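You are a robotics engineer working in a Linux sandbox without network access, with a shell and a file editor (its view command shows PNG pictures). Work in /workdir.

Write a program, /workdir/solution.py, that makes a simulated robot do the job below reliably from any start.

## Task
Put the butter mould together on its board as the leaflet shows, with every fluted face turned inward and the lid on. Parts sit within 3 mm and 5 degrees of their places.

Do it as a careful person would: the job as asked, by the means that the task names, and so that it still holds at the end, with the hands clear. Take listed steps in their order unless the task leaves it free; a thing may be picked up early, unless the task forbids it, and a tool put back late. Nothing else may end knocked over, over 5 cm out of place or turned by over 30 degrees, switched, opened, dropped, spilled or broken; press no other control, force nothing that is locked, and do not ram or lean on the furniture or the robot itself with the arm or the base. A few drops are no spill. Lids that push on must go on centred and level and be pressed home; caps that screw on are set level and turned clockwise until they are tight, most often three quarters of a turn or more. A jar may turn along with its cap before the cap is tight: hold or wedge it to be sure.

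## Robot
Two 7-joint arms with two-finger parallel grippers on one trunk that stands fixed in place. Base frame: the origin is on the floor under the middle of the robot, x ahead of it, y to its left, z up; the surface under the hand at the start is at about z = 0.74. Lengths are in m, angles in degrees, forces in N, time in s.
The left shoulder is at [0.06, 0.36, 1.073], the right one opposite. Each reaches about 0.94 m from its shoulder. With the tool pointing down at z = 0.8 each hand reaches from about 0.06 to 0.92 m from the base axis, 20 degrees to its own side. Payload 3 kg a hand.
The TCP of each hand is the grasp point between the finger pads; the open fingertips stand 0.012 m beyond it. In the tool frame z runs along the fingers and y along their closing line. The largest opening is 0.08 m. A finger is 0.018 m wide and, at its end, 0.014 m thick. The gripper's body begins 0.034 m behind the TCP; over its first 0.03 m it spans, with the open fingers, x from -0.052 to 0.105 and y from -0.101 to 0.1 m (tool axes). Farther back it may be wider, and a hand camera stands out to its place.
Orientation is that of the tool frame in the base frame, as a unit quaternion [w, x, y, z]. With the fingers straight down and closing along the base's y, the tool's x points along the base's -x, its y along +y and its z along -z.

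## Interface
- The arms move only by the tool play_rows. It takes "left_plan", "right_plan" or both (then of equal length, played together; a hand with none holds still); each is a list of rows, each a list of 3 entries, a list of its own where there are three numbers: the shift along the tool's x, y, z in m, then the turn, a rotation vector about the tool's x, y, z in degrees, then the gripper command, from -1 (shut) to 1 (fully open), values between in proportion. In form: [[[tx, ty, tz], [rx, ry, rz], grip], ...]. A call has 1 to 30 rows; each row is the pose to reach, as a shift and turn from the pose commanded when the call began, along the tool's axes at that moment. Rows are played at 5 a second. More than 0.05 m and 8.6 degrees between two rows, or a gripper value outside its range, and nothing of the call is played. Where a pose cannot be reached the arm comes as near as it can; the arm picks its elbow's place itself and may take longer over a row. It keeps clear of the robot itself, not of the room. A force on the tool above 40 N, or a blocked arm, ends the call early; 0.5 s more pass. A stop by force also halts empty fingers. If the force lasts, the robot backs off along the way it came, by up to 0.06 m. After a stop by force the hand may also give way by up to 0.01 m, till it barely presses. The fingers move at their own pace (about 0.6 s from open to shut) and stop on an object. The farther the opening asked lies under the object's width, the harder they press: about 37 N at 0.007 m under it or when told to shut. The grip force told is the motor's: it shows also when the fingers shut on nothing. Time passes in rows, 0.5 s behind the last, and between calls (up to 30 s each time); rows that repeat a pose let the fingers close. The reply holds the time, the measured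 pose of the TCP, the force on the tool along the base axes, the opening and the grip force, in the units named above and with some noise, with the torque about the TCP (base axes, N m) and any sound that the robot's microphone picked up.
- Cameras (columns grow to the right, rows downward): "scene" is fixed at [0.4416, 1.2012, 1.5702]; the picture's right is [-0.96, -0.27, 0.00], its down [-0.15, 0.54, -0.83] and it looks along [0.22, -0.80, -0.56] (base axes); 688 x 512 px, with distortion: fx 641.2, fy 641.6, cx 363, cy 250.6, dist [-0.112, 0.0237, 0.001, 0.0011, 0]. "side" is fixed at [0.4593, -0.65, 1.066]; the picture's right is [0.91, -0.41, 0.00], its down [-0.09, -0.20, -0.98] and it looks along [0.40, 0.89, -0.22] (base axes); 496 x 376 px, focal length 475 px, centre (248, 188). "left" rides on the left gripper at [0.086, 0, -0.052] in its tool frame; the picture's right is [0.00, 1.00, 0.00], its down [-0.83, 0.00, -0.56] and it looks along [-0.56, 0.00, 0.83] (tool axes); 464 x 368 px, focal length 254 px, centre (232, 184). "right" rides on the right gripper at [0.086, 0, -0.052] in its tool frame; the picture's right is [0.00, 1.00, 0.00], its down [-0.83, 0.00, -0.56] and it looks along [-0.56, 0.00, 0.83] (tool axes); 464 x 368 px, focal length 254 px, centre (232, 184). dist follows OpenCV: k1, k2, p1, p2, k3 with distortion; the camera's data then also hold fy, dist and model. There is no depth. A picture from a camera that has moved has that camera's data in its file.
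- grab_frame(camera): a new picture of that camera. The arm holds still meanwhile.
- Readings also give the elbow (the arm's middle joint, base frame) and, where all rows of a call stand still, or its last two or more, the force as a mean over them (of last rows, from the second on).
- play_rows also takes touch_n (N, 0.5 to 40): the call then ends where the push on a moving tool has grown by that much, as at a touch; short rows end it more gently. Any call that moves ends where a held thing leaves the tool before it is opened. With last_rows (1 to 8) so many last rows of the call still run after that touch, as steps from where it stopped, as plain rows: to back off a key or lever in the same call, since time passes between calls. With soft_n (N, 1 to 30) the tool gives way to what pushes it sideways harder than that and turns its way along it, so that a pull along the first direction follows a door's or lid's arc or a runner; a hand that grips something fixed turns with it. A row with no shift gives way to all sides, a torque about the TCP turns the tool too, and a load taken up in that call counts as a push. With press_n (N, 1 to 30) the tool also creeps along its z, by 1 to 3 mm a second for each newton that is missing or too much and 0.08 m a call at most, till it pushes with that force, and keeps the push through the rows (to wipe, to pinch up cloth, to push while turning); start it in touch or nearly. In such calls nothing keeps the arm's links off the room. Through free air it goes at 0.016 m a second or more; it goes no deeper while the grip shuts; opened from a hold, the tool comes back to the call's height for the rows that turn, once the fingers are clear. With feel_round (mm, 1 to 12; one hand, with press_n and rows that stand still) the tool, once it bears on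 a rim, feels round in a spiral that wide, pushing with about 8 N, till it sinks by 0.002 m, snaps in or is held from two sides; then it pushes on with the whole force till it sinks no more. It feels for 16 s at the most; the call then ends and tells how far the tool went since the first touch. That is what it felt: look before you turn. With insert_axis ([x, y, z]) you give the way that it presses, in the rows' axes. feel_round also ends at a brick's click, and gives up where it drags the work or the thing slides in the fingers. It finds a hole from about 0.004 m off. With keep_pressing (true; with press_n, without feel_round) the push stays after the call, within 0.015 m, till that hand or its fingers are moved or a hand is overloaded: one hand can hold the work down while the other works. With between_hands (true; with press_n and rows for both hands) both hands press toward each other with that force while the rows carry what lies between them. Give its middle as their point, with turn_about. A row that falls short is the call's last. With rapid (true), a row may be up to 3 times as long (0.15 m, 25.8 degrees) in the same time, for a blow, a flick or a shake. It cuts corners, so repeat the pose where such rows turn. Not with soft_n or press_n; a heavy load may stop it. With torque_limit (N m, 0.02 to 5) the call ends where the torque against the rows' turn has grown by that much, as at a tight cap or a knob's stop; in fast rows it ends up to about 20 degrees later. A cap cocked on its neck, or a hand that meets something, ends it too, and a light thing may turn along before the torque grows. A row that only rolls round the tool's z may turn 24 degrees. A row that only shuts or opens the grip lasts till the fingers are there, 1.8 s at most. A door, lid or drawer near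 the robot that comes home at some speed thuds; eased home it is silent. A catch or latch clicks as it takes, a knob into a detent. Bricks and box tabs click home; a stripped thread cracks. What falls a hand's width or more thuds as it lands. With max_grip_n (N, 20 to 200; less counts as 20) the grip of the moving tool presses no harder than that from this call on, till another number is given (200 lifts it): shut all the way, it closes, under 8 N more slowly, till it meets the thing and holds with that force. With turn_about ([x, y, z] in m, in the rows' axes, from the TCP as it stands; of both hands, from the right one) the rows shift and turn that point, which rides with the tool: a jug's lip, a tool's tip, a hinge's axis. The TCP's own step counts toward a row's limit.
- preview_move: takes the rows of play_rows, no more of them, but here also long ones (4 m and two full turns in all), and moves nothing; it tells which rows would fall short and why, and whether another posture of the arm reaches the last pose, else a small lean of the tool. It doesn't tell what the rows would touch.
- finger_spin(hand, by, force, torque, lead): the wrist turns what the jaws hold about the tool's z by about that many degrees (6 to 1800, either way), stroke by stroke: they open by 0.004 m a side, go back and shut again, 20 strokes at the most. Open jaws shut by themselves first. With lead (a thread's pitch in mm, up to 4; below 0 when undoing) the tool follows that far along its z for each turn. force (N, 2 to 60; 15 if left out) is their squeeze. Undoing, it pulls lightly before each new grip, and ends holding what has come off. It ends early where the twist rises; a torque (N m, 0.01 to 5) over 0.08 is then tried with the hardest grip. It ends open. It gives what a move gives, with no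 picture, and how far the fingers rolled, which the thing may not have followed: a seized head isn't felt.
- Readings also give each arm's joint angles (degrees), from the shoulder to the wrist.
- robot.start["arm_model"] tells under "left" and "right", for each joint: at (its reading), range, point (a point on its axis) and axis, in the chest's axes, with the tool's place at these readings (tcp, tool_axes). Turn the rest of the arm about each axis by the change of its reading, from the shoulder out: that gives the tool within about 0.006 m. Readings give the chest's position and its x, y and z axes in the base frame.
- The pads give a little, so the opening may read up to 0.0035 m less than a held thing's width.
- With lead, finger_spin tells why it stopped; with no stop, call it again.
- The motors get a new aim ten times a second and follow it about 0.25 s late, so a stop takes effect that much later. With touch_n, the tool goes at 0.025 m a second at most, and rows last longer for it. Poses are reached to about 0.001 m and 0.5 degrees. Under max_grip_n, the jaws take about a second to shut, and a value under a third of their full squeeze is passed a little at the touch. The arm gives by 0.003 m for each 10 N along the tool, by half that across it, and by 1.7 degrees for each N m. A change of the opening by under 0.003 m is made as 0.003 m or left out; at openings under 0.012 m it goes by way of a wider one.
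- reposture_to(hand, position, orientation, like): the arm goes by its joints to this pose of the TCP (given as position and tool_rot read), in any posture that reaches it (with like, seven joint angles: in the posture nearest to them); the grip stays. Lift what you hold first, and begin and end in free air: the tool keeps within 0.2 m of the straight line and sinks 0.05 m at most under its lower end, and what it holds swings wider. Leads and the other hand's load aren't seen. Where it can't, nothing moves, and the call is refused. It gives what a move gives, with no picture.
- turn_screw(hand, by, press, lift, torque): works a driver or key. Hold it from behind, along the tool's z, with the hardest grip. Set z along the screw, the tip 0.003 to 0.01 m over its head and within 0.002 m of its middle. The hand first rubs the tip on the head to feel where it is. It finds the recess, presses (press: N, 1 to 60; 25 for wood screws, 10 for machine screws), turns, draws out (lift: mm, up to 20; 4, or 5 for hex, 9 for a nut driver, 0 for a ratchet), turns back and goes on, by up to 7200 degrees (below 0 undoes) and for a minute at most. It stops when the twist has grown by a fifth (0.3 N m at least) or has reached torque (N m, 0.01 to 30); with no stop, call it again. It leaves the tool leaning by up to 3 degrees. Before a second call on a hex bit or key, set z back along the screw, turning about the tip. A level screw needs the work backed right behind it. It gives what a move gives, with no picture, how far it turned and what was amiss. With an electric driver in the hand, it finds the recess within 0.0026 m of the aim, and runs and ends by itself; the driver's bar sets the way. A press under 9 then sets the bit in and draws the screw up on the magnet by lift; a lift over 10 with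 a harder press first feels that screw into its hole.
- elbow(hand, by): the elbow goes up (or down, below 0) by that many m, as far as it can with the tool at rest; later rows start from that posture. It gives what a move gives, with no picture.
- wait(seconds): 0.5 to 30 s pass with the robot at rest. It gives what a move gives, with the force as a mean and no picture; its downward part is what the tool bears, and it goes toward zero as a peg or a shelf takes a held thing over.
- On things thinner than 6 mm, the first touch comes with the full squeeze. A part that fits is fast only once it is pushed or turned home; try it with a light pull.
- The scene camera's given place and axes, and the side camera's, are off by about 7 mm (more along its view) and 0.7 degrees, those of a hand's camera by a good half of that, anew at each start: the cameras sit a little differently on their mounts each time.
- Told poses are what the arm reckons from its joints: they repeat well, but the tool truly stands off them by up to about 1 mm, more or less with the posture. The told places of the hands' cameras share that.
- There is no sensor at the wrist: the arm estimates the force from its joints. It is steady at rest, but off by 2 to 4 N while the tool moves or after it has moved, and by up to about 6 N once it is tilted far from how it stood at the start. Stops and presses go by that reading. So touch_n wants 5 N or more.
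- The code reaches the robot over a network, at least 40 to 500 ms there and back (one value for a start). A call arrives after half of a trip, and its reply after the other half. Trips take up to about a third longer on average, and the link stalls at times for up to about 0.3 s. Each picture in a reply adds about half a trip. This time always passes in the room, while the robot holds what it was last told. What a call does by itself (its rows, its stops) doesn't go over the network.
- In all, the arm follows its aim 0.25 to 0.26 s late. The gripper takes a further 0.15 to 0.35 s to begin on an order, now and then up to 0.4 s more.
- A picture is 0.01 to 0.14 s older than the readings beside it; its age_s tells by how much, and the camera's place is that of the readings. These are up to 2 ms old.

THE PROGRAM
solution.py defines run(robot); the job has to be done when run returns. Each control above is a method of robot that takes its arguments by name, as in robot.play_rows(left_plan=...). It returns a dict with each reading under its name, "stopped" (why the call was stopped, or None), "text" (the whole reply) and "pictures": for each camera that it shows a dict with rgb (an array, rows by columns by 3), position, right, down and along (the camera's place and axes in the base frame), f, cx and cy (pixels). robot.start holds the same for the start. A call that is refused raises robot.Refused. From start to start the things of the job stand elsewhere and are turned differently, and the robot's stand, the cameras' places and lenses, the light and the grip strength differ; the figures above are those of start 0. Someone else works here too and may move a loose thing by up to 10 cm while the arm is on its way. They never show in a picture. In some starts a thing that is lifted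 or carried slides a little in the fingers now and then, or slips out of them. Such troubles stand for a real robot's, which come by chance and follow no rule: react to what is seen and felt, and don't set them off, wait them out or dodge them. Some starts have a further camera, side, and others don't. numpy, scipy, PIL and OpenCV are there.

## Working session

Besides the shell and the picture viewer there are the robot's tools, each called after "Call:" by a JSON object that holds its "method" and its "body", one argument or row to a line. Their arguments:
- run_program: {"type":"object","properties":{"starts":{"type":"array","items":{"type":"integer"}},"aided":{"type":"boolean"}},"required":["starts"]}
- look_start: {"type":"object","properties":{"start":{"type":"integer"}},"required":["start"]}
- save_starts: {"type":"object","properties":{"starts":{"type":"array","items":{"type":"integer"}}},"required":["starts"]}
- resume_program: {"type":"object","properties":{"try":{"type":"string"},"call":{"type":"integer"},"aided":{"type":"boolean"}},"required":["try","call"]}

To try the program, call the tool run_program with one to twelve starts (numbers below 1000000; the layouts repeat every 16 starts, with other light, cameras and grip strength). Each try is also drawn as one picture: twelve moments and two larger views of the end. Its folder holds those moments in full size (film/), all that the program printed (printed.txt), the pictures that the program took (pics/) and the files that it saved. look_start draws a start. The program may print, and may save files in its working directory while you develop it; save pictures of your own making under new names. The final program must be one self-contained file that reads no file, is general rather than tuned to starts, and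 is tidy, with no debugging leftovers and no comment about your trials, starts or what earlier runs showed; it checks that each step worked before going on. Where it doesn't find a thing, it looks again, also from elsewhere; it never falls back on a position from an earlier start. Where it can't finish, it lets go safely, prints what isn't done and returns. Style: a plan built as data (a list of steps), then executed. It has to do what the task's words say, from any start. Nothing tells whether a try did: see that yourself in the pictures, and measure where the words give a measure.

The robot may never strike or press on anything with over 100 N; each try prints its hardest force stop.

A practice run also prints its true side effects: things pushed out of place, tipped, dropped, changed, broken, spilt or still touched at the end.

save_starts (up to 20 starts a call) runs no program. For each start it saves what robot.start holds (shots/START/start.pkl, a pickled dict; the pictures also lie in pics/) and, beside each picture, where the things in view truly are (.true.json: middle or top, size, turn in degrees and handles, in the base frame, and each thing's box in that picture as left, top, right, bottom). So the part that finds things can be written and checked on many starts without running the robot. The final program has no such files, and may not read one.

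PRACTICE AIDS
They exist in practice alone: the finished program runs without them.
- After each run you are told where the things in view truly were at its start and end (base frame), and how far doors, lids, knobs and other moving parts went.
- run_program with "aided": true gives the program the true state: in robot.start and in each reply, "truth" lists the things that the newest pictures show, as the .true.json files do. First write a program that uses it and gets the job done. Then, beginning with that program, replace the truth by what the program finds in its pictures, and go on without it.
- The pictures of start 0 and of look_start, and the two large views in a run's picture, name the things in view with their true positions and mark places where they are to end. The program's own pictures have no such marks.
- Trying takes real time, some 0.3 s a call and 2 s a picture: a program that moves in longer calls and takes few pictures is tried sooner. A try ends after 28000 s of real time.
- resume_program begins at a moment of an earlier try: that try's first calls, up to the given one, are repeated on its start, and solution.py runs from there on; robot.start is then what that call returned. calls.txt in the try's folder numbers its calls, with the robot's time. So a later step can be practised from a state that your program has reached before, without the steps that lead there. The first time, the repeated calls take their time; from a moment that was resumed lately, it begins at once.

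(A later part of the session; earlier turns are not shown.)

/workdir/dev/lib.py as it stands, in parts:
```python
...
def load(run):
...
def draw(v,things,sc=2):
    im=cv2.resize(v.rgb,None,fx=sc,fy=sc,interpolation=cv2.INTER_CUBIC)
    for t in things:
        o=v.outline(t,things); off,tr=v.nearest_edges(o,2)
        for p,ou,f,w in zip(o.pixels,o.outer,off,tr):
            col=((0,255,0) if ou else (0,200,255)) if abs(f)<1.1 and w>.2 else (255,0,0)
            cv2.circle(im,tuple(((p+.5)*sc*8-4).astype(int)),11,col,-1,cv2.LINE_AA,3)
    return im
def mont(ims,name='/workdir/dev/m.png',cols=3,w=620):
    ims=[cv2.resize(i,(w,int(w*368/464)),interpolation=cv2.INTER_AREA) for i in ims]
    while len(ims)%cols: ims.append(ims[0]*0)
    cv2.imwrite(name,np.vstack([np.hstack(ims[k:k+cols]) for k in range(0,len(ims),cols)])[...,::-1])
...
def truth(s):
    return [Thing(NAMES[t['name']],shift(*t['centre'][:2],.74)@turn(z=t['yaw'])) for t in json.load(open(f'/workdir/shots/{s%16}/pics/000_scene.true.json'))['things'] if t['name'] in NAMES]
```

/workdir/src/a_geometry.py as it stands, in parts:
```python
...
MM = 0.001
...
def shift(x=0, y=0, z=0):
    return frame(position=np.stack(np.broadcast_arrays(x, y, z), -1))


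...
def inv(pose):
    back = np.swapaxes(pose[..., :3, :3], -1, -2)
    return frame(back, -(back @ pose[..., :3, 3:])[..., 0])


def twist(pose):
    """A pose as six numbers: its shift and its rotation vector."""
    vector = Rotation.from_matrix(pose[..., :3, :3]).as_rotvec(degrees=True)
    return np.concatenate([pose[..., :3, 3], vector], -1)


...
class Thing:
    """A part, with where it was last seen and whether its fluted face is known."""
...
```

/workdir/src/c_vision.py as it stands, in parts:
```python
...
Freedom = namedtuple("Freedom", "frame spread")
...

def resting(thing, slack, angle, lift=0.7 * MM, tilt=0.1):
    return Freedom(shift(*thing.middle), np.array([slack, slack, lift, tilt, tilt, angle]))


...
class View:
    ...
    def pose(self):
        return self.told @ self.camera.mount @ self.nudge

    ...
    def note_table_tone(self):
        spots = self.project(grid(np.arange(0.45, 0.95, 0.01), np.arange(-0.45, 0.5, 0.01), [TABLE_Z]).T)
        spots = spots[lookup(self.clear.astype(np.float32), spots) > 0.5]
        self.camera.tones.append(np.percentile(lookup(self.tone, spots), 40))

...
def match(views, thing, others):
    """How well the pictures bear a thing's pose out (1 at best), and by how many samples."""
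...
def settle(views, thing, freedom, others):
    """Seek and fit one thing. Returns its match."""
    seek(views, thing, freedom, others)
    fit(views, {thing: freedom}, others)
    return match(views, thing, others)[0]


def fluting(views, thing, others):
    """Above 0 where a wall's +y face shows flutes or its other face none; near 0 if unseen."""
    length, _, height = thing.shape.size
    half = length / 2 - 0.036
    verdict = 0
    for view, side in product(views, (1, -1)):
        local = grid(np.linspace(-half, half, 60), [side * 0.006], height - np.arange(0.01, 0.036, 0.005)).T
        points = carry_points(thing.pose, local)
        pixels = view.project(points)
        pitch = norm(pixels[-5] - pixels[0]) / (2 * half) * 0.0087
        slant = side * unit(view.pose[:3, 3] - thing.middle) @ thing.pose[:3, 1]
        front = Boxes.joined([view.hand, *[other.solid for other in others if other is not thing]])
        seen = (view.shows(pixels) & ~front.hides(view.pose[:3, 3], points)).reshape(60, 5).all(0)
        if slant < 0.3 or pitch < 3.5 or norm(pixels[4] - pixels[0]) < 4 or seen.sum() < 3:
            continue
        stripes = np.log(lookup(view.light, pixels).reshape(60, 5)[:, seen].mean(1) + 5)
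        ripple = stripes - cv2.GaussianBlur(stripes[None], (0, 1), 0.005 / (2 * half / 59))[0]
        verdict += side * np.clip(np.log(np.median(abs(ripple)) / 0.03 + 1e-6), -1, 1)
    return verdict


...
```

```bash
cd /workdir && sed -i 's/height - np.arange(0.01, 0.036, 0.005)).T/height - np.linspace(0.01, 0.03, 5)).T/' src/c_vision.py && (python3 dev/t_find.py 0 1 2 3 4 5 6 7 > /tmp/a.txt 2>&1 & python3 dev/t_find.py 8 9 10 11 12 13 14 15 > /tmp/b.txt 2>&1; wait; cat /tmp/a.txt /tmp/b.txt)
```

```text
0 ['0.54/0.54/0.53', '0.97/0.55/0.09', '1.00/0.99/0.57', '0.99/0.57/0.49', '0.97/0.95/0.53', '0.95/0.53/0.50'] 13.9 s
    bo 1.9mm -0.2d q0.96 | li 3.8mm -0.2d q0.95 | lo 2.9mm -0.2d q0.99 f-2.0 | lo 2.1mm -0.2d q0.99 f-3.8 | sh 2.0mm 0.3d q0.97 f-4.0 | sh 2.0mm -0.3d q0.96 f-1.9
    [array([-2.219,  1.722,  5.552, -0.271, -0.186, -0.35 ]), array([-1.725, -0.534, -4.48 ,  0.473, -0.049, -0.097])] [ 0.99 -0.03 -6.  ]
1 ['0.89/0.41/0.41', '0.96/0.93/-0.11', '0.97/0.97/0.56', '0.97/0.57/0.53', '0.99/0.98/0.52', '1.00/0.98/0.51'] 12.2 s
    bo 5.5mm 0.3d q0.97 | li 6.4mm 0.1d q0.96 | lo 5.2mm -0.4d q0.98 f-2.0 | lo 5.3mm 0.1d q0.96 f-0.9 | sh 5.5mm 0.1d q1.00 f-3.0 | sh 4.5mm 0.2d q1.00 f-3.0
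    [array([ 2.853,  0.21 , -3.175,  0.228, -0.285, -0.029]), array([ 0.378,  2.411, -3.171,  0.387,  0.052,  0.164])] [ 0.974 -0.03   6.   ]
2 ['0.32/0.32/0.17', '0.63/0.63/0.16', '0.81/0.73/0.02', '0.73/0.34/0.25', '0.84/0.76/0.76', '0.77/0.76/0.75'] 12.5 s
    bo 4.5mm -0.3d q0.74 | li 6.1mm -0.6d q0.48 | lo 4.6mm 0.5d q0.90 f-1.0 | lo 4.1mm -0.6d q0.84 f-1.0 | sh 2.8mm -0.3d q0.80 f-1.0 | sh 3.0mm -0.1d q0.86 f-2.0
    [array([ 0.812,  2.554, 10.94 ,  0.325, -0.787,  0.4  ]), array([-0.253,  4.313,  1.908, -0.543,  0.167, -0.391])] [ 0.95 -0.15 -3.  ]
3 ['0.79/0.31/0.23', '0.97/0.97/0.97', '0.97/0.96/0.45', '0.96/0.43/0.20', '0.95/0.95/0.92', '0.92/0.92/-0.27'] 14.2 s
    bo 1.6mm -0.4d q0.95 | li 1.7mm -0.2d q0.98 | lo 1.9mm 0.5d q0.97 f-2.0 | lo 1.8mm 0.6d q0.97 f-1.0 | sh 1.8mm -0.2d q0.96 f-2.0 | sh 1.4mm 0.3d q0.94 f-2.9
    [array([ 3.529,  0.055,  1.353,  0.017, -0.362, -0.012]), array([ 0.848, -1.587,  0.721, -0.167,  0.176,  0.332])] [ 1.014 -0.195  3.   ]
4 ['0.67/0.18/0.17', '0.97/0.97/-0.25', '0.99/0.35/0.26', '0.99/0.53/0.35', '0.99/0.97/0.28', '0.97/0.97/0.27'] 13.1 s
    bo 2.2mm 0.4d q0.99 | li 3.7mm 0.1d q0.95 | lo 2.5mm 0.0d q0.99 f-2.0 | lo 2.0mm -0.4d q0.99 f-1.0 | sh 2.4mm 0.5d q1.00 f-1.0 | sh 1.6mm 0.5d q0.97 f-1.0
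    [array([0.478, 1.542, 0.628, 0.269, 0.484, 0.101]), array([ 2.081,  0.494,  0.297, -0.168,  0.048,  0.025])] [1.022 0.09  0.   ]
5 ['0.43/0.42/-0.03', '0.66/0.13/-0.17', '0.87/0.76/0.37', '0.82/0.75/-0.07', '0.87/0.83/-0.13', '0.82/0.43/-0.14'] 14.5 s
    bo 3.5mm 0.6d q0.84 | li 6.9mm 0.6d q0.90 | lo 3.8mm 0.3d q0.89 f-2.0 | lo 3.8mm 0.5d q0.89 f-2.0 | sh 4.2mm 0.1d q0.81 f-3.0 | sh 2.7mm 0.3d q0.96 f-2.0
    [array([-0.384,  0.254, -0.621, -0.168,  0.621, -0.397]), array([-0.266,  3.372,  5.68 ,  0.52 ,  0.087,  0.12 ])] [ 1.006 -0.09   0.   ]
6 ['0.72/0.28/0.21', '0.86/0.49/0.48', '0.97/0.97/0.34', '1.00/0.34/0.30', '0.99/0.99/0.95', '1.00/0.95/0.95'] 13.4 s
    bo 2.0mm 0.0d q0.94 | li 3.0mm 0.3d q0.86 | lo 2.2mm -0.5d q0.97 f-1.0 | lo 1.7mm 0.2d q0.99 f-1.0 | sh 1.9mm -0.4d q0.98 f-1.0 | sh 1.0mm -0.5d q0.99 f0.0
    [array([ 2.474,  0.616, -1.191,  0.104, -0.269, -0.378]), array([-0.533, -0.868, -5.534,  0.15 ,  0.174,  0.012])] [0.902 0.045 0.   ]
7 ['0.74/0.24/0.20', '0.92/0.92/-0.07', '0.97/0.96/0.20', '0.96/0.56/0.49', '0.98/0.96/0.71', '0.96/0.73/0.58'] 11.7 s
    bo 6.3mm 0.3d q0.97 | li 4.4mm -0.1d q0.91 | lo 5.8mm 0.1d q0.97 f-3.0 | lo 6.0mm -0.2d q0.96 f-1.0 | sh 5.6mm -0.4d q0.99 f-1.9 | sh 5.5mm 0.5d q0.96 f-2.0
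    [array([-2.673, -0.33 ,  4.698, -0.141, -0.058,  0.026]), array([-0.966,  0.311, -2.631,  0.03 ,  0.081,  0.498])] [ 0.99  -0.075  6.   ]
8 ['0.95/0.46/0.42', '0.93/0.92/0.20', '0.99/0.94/0.44', '0.95/0.43/0.40', '0.97/0.96/0.96', '0.96/0.96/0.66'] 12.6 s
    bo 4.6mm -0.5d q0.98 | li 2.1mm -0.5d q0.94 | lo 3.9mm -0.5d q0.99 f-2.0 | lo 4.0mm 0.2d q0.95 f-1.0 | sh 4.3mm -0.1d q0.97 f-2.0 | sh 3.7mm 0.2d q0.96 f-2.0
    [array([-0.186, -0.851,  2.364, -0.196,  0.139,  0.546]), array([ 3.274, -1.249,  0.321, -0.09 , -0.266, -0.068])] [ 0.894 -0.06   0.   ]
9 ['0.57/0.57/0.23', '1.00/1.00/0.25', '0.98/0.98/0.98', '0.98/0.98/0.52', '0.97/0.93/-0.15', '0.94/0.93/0.43'] 12.2 s
    bo 1.8mm 0.3d q0.95 | li 0.9mm -0.3d q1.00 | lo 1.3mm -0.5d q0.98 f-2.0 | lo 1.8mm -0.3d q0.97 f0.2 | sh 1.6mm 0.1d q0.97 f-4.0 | sh 1.3mm -0.5d q0.95 f-2.0
    [array([-0.915,  0.219,  7.006, -0.336, -0.251,  0.144]), array([-0.987, -2.488, -5.637,  0.294,  0.445, -0.553])] [ 1.006 -0.015  0.   ]
10 ['0.55/0.54/0.24', '0.93/0.93/0.52', '0.99/0.91/0.55', '0.91/0.56/0.51', '0.98/0.97/0.97', '0.97/0.97/0.96'] 12.0 s
    bo 2.3mm -0.3d q0.98 | li 1.2mm -0.3d q0.95 | lo 2.2mm -0.2d q0.98 f-2.0 | lo 2.1mm -0.2d q0.92 f-1.6 | sh 2.1mm 0.2d q0.99 f-2.0 | sh 1.5mm 0.2d q0.95 f-2.0
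    [array([ 2.005,  1.074, -1.977, -0.049,  0.357, -0.013]), array([-3.983,  4.884,  3.615,  0.113, -0.109, -0.021])] [ 0.998 -0.045  3.   ]
11 ['0.63/0.29/0.16', '0.76/0.76/0.06', '1.00/0.97/0.07', '0.97/0.32/0.07', '0.95/0.95/0.95', '0.95/0.95/0.95'] 13.8 s
    bo 0.2mm 0.3d q0.97 | li 2.3mm 0.5d q0.76 | lo 0.3mm -0.1d q0.99 f-2.0 | lo 1.1mm -0.2d q0.97 f-1.0 | sh 0.4mm 0.2d q0.95 f-0.3 | sh 0.6mm 0.4d q0.95 f-1.0
    [array([ 2.804,  1.83 ,  0.491, -0.444,  0.124, -0.268]), array([-0.101,  2.933, -1.265, -0.043, -0.056,  0.204])] [ 0.918 -0.06  -3.   ]
12 ['0.52/0.08/-0.04', '0.96/0.96/0.93', '0.96/0.96/0.95', '0.96/0.96/0.48', '0.98/0.96/-0.01', '0.96/0.94/0.06'] 13.2 s
    bo 4.4mm -0.0d q0.95 | li 5.3mm 0.2d q0.97 | lo 4.4mm -0.1d q0.95 f-1.0 | lo 4.2mm -0.3d q0.96 f-1.0 | sh 4.3mm 0.4d q0.97 f-1.0 | sh 4.6mm -0.3d q0.97 f-1.9
    [array([ 2.006,  3.237,  1.108, -0.098, -0.016,  0.086]), array([ 1.933,  1.507,  9.55 ,  0.05 , -0.199,  0.122])] [ 0.982 -0.15  -6.   ]
13 ['0.42/0.42/0.01', '0.93/0.92/0.91', '0.96/0.57/0.49', '0.90/0.57/0.55', '0.96/0.96/0.87', '0.87/0.81/0.50'] 13.0 s
    bo 3.8mm 0.4d q0.96 | li 0.5mm -0.2d q0.96 | lo 3.0mm -0.1d q0.99 f-1.0 | lo 3.8mm -0.2d q0.97 f-1.0 | sh 3.2mm 0.1d q0.97 f-1.0 | sh 3.7mm -0.4d q0.96 f-2.0
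    [array([-0.852, -1.241,  7.241,  0.288,  0.594, -0.119]), array([ 3.471, -4.531, -6.936, -0.421, -0.193,  0.206])] [ 0.998 -0.075 -3.   ]
14 ['0.38/0.08/0.05', '0.92/0.03/0.01', '0.99/0.98/0.54', '0.98/0.54/0.48', '0.97/0.97/0.17', '0.96/0.69/0.47'] 13.4 s
    bo 1.0mm 0.1d q0.98 | li 2.1mm 0.1d q0.94 | lo 0.7mm -0.5d q0.98 f-2.0 | lo 0.8mm -0.5d q0.98 f-1.0 | sh 0.7mm -0.1d q0.97 f-3.0 | sh 0.6mm 0.0d q0.96 f-2.0
    [array([ 4.37 , -0.317,  4.602, -0.375, -0.091, -0.095]), array([ 4.565, -2.106, -2.664, -0.013, -0.21 , -0.006])] [ 0.99  -0.015 -3.   ]
15 ['0.51/0.51/0.50', '0.97/0.96/-0.06', '0.98/0.98/0.55', '0.98/0.97/0.61', '0.98/0.94/0.53', '0.94/0.52/0.50'] 13.8 s
    bo 1.2mm -0.1d q0.97 | li 3.0mm 0.0d q0.97 | lo 1.1mm -0.3d q0.98 f-2.0 | lo 1.3mm 0.0d q0.98 f-1.0 | sh 1.5mm -0.5d q0.98 f-3.0 | sh 1.5mm -0.1d q0.94 f-3.2
    [array([-2.184, -2.665, -4.301, -0.283,  0.05 , -0.373]), array([ 2.317, -1.632, -4.008,  0.304,  0.098, -0.008])] [ 1.006 -0.03   0.   ]
```

```bash
cd /workdir && cat > dev/t_find2.py <<'EOF'
exec(open('/workdir/dev/lib.py').read())
for s in map(int,sys.argv[1:]):
    log,_,A,C,V=load(glob.glob(f'runs/00[78]_start{s}')[0])
    S=[V[i] for i in (0,1,2,5,6,7)]
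    for v in S: v.note_table_tone()
    print(s,[ (t['name'],t['centre'],t['yaw']) for t in log[0][2]['truth']][:3], log[0][2]['chest position'])
    T=truth(s); known=[Thing(t.shape,t.pose.copy()) for t in T]
    for t in known: settle(S,t,resting(t,.003,1),known)
    fit(V,{t:resting(t,.01,3,1e-5,1e-3) for t in known},known,True,(10,7,4,2,1.5))
    for t,g in zip(known,T): print('  ',t.shape.name,(t.middle-g.middle)/MM,twist(inv(g.pose)@t.pose)[3:],round(match(V,t,known)[0],2))
    print('   ',[twist(c.mount)*[1e3,1e3,1e3,1,1,1] for c in C.values()])
mont([draw(v,known) for v in V[:9]])
EOF
python3 dev/t_find2.py 1 7 2
```

```text
1 [('mould board', [0.791, -0.039, 0.75], 70.0), ('long mould side', [0.769, 0.241, 0.767], -85.0), ('long mould side', [0.84, -0.327, 0.767], 87.0)] [0.0001, 0.0, 1.0729]
   board [-0.2    0.169  5.501] [ 0.117 -0.068  0.346] 0.97
   long side [0.136 0.348 6.113] [-0.246  0.01  -0.471] 0.98
   long side [-0.367 -0.421  4.614] [ 0.104 -0.116 -0.02 ] 0.99
   short end [-0.039 -0.256  3.254] [ 0.054  0.064 -0.194] 0.94
   short end [-0.456  0.323  4.083] [-0.102 -0.095  0.13 ] 0.97
   lid [-0.053  1.465  6.599] [-0.001 -0.04   0.075] 0.96
    [array([ 2.539,  0.704, -3.148,  0.301, -0.213,  0.027]), array([-0.111,  2.193, -3.012,  0.373,  0.127,  0.197])]
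7 [('mould board', [0.54, 0.026, 0.75], 45.0), ('long mould side', [0.702, 0.123, 0.767], -84.0), ('long mould side', [0.857, -0.282, 0.767], 53.0)] [-0.0001, -0.0001, 1.0729]
   board [-0.103  1.175 -6.231] [-0.171  0.157  0.269] 0.97
   long side [-1.524  0.68  -1.687] [-0.035  0.268  0.14 ] 0.81
   long side [-1.215  1.403 -4.512] [-0.007 -0.13  -0.155] 0.96
   short end [-1.386  0.841 -4.83 ] [0.027 0.043 0.496] 0.98
   short end [ 0.092  0.531 -0.435] [ 0.013 -0.008 -0.516] 0.73
   lid [-0.775  0.574 -4.073] [-0.111  0.099 -0.056] 0.91
    [array([-3.309,  0.92 ,  4.295,  0.008,  0.037,  0.036]), array([-0.377,  1.01 , -2.797,  0.113, -0.01 ,  0.472])]
2 [('mould board', [0.775, 0.024, 0.75], 167.0), ('long mould side', [0.845, 0.296, 0.767], -72.0), ('long mould side', [0.843, -0.268, 0.767], 80.0)] [-0.0001, -0.0, 1.0731]
   board [-0.355 -2.26  -1.305] [ 0.173  0.06  -0.609] 0.85
   long side [ 0.638 -2.946  3.693] [ 0.128 -0.13  -0.751] 0.76
   long side [-1.211 -2.83  -2.629] [ 0.238 -0.13   0.08 ] 0.95
   short end [-1.63  -0.469  0.943] [ 0.033 -0.063 -0.851] 0.9
   short end [ 1.524 -0.129 -0.111] [ 0.083  0.003 -0.573] 0.96
   lid [ 0.907 -3.217  2.016] [ 0.005 -0.003 -0.781] 0.69
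    [array([-0.348,  2.735, 11.256,  0.299, -0.529,  0.66 ]), array([ 4.082,  4.394,  1.601, -0.509,  0.045, -0.049])]
```

```bash
cd /workdir && python3 - <<'EOF'
import re
p='src/c_vision.py'; s=open(p).read()
s=s.replace('''def resting(thing, slack, angle, lift=0.7 * MM, tilt=0.1):
    return Freedom(shift(*thing.middle), np.array([slack, slack, lift, tilt, tilt, angle]))''','''def resting(thing, slack, angle):
    """The freedom to slide and turn on a level top."""
    return Freedom(shift(*thing.middle), np.array([slack, slack, 1e-6, 1e-4, 1e-4, angle]))''')
open(p,'w').write(s)
p='dev/t_find.py'; s=open(p).read()
s=s.replace(',1e-5,1e-3','')
open(p,'w').write(s)
EOF
(python3 dev/t_find.py 0 1 2 3 4 5 6 7 > /tmp/a.txt 2>&1 & python3 dev/t_find.py 8 9 10 11 12 13 14 15 > /tmp/b.txt 2>&1; wait; cat /tmp/a.txt /tmp/b.txt | grep -v array)
```

```text
0 ['0.55/0.55/0.18', '0.95/0.33/-0.14', '1.00/0.99/0.56', '0.99/0.56/0.49', '0.96/0.95/0.54', '0.95/0.54/0.54'] 13.6 s
    bo 1.0mm -0.3d q0.96 | li 4.2mm -0.4d q0.83 | lo 1.2mm -0.2d q0.99 f-2.0 | lo 1.0mm -0.3d q0.99 f-3.8 | sh 0.8mm 0.3d q0.96 f-4.0 | sh 0.5mm -0.4d q0.96 f-1.9
1 ['0.50/0.50/0.23', '0.92/0.11/0.06', '0.97/0.97/0.28', '0.97/0.57/0.52', '0.99/0.98/0.53', '1.00/0.98/0.53'] 13.3 s
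    bo 0.3mm 0.4d q0.97 | li 1.7mm 0.2d q0.89 | lo 0.5mm -0.4d q0.97 f-2.0 | lo 0.4mm -0.1d q0.97 f-0.9 | sh 0.3mm 0.1d q0.97 f-2.0 | sh 0.6mm 0.0d q1.00 f-1.0
2 ['0.29/0.29/0.17', '0.65/0.64/0.14', '0.80/0.67/0.04', '0.68/0.33/0.23', '0.84/0.79/0.78', '0.79/0.78/0.78'] 12.6 s
    bo 4.2mm -0.3d q0.74 | li 5.3mm -0.6d q0.53 | lo 4.1mm 0.5d q0.90 f-1.0 | lo 3.5mm -0.6d q0.86 f-1.0 | sh 2.9mm -0.3d q0.81 f-1.0 | sh 2.8mm -0.1d q0.86 f-2.0
3 ['0.81/0.33/0.24', '0.93/0.93/0.93', '0.97/0.97/0.44', '0.97/0.43/0.20', '0.95/0.92/-0.05', '0.92/0.92/-0.09'] 13.8 s
    bo 0.4mm -0.4d q0.96 | li 1.5mm -0.3d q0.96 | lo 0.8mm 0.5d q0.97 f-2.0 | lo 0.9mm 0.6d q0.97 f-1.0 | sh 1.2mm -0.2d q0.96 f-2.0 | sh 1.0mm 0.3d q0.95 f-2.9
4 ['0.59/0.19/0.07', '0.92/0.92/0.92', '0.98/0.22/0.20', '0.99/0.57/0.51', '0.99/0.97/0.25', '0.97/0.25/0.23'] 13.1 s
    bo 1.0mm 0.4d q0.99 | li 0.7mm -0.1d q0.85 | lo 0.8mm 0.0d q0.99 f-2.0 | lo 0.4mm -0.3d q0.99 f-1.0 | sh 0.8mm 0.4d q0.99 f-1.0 | sh 0.9mm 0.4d q0.97 f-2.0
5 ['0.33/0.33/-0.03', '0.42/0.37/-0.15', '0.87/0.72/0.37', '0.86/0.72/0.39', '0.84/0.81/0.41', '0.81/0.41/-0.13'] 15.9 s
    bo 2.1mm 0.6d q0.84 | li 2.3mm 0.3d q0.74 | lo 2.4mm 0.4d q0.88 f-1.0 | lo 2.3mm 0.6d q0.91 f-1.0 | sh 2.3mm 0.2d q0.82 f-3.0 | sh 0.6mm 0.3d q0.96 f-2.0
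6 ['0.71/0.23/0.22', '0.85/0.23/0.14', '0.96/0.33/0.30', '0.99/0.96/0.34', '0.99/0.99/0.95', '0.95/0.94/0.47'] 16.2 s
    bo 1.2mm 0.0d q0.94 | li 1.7mm 0.1d q0.77 | lo 1.2mm -0.5d q0.96 f-1.0 | lo 0.6mm 0.3d q0.99 f-1.0 | sh 0.4mm -0.4d q0.98 f-1.0 | sh 0.3mm -0.3d q0.94 f-2.0
7 ['0.21/0.03/-0.15', '0.96/0.96/0.95', '1.00/0.97/0.58', '0.97/0.97/0.58', '0.99/0.98/0.06', '0.98/0.79/0.50'] 13.5 s
    bo 1.2mm 0.3d q0.97 | li 0.8mm -0.0d q0.95 | lo 1.2mm -0.2d q1.00 f-1.0 | lo 1.2mm 0.2d q0.98 f-3.0 | sh 1.2mm 0.5d q0.99 f-2.0 | sh 1.6mm -0.4d q0.98 f-1.8
8 ['0.61/0.60/0.60', '0.90/0.21/-0.08', '0.98/0.93/0.40', '0.93/0.93/0.40', '0.98/0.96/0.96', '0.96/0.96/0.45'] 14.6 s
    bo 0.1mm -0.4d q0.99 | li 1.0mm -0.6d q0.89 | lo 0.8mm -0.4d q0.98 f-2.0 | lo 0.7mm 0.3d q0.95 f0.0 | sh 0.5mm -0.1d q0.98 f-2.0 | sh 0.6mm 0.2d q0.97 f-2.0
9 ['0.41/0.15/0.11', '0.94/0.93/0.22', '0.99/0.98/0.98', '0.98/0.98/0.51', '0.97/0.93/-0.13', '0.93/0.93/0.44'] 13.9 s
    bo 0.5mm 0.3d q0.95 | li 0.1mm -0.2d q0.95 | lo 0.9mm -0.4d q0.98 f-2.0 | lo 1.0mm -0.3d q0.97 f0.2 | sh 0.4mm 0.2d q0.98 f-4.0 | sh 0.6mm -0.4d q0.94 f-2.0
10 ['0.48/0.48/0.46', '0.87/0.87/0.50', '0.99/0.91/0.55', '0.91/0.91/0.53', '0.99/0.98/0.97', '0.97/0.94/0.49'] 13.7 s
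    bo 0.3mm -0.3d q0.99 | li 2.1mm -0.4d q0.86 | lo 0.5mm -0.2d q0.99 f-2.0 | lo 0.9mm -0.2d q0.92 f-1.6 | sh 0.4mm 0.2d q0.98 f-2.0 | sh 0.9mm 0.3d q0.95 f-2.0
11 ['0.63/0.29/0.16', '0.61/0.60/-0.33', '1.00/0.96/0.06', '0.96/0.33/0.06', '0.95/0.95/0.95', '0.95/0.83/0.13'] 14.7 s
    bo 0.1mm 0.3d q0.97 | li 2.0mm 0.4d q0.64 | lo 0.2mm -0.2d q0.99 f-2.0 | lo 0.8mm -0.2d q0.97 f-1.0 | sh 0.5mm 0.4d q0.95 f-1.0 | sh 0.1mm 0.3d q0.95 f-0.2
12 ['0.36/0.36/0.36', '0.89/0.89/0.89', '0.96/0.96/0.49', '0.96/0.96/0.96', '0.98/0.96/-0.00', '0.96/0.96/-0.01'] 14.0 s
    bo 1.7mm -0.0d q0.95 | li 1.0mm 0.3d q0.92 | lo 1.4mm -0.1d q0.96 f-1.0 | lo 1.9mm -0.2d q0.96 f-1.0 | sh 1.4mm 0.4d q0.97 f-1.0 | sh 1.6mm -0.2d q0.96 f-1.9
13 ['0.22/0.22/-0.13', '0.56/0.56/-0.34', '0.92/0.85/0.55', '0.85/0.55/0.47', '0.91/0.90/0.79', '0.84/0.78/0.48'] 15.2 s
    bo 0.5mm 0.4d q0.96 | li 1.0mm -0.3d q0.88 | lo 0.8mm -0.0d q0.99 f-1.0 | lo 0.4mm -0.2d q0.98 f-1.0 | sh 0.3mm 0.1d q0.97 f-1.0 | sh 161.2mm 2.9d q0.85 f0.0
14 ['0.40/0.08/0.07', '0.83/0.83/-0.04', '0.99/0.98/0.51', '0.98/0.51/0.47', '0.97/0.96/0.16', '0.96/0.47/0.38'] 14.7 s
    bo 1.0mm 0.1d q0.98 | li 1.1mm 0.0d q0.91 | lo 0.7mm -0.5d q0.99 f-2.0 | lo 0.8mm -0.5d q0.98 f-1.0 | sh 0.6mm -0.1d q0.97 f-3.0 | sh 0.5mm -0.0d q0.96 f-2.0
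15 ['0.51/0.51/0.51', '0.85/0.85/0.07', '0.98/0.97/0.53', '0.97/0.97/0.55', '0.98/0.95/0.66', '0.95/0.66/0.52'] 13.5 s
    bo 1.1mm -0.1d q0.97 | li 0.3mm -0.0d q0.92 | lo 0.8mm -0.3d q0.98 f-2.0 | lo 0.1mm 0.0d q0.98 f-1.0 | sh 0.7mm -0.4d q0.98 f-3.0 | sh 1.1mm -0.1d q0.94 f-3.2
```

```bash
cd /workdir && python3 dev/t_find.py 2 >/dev/null
```

```text
(no output)
```

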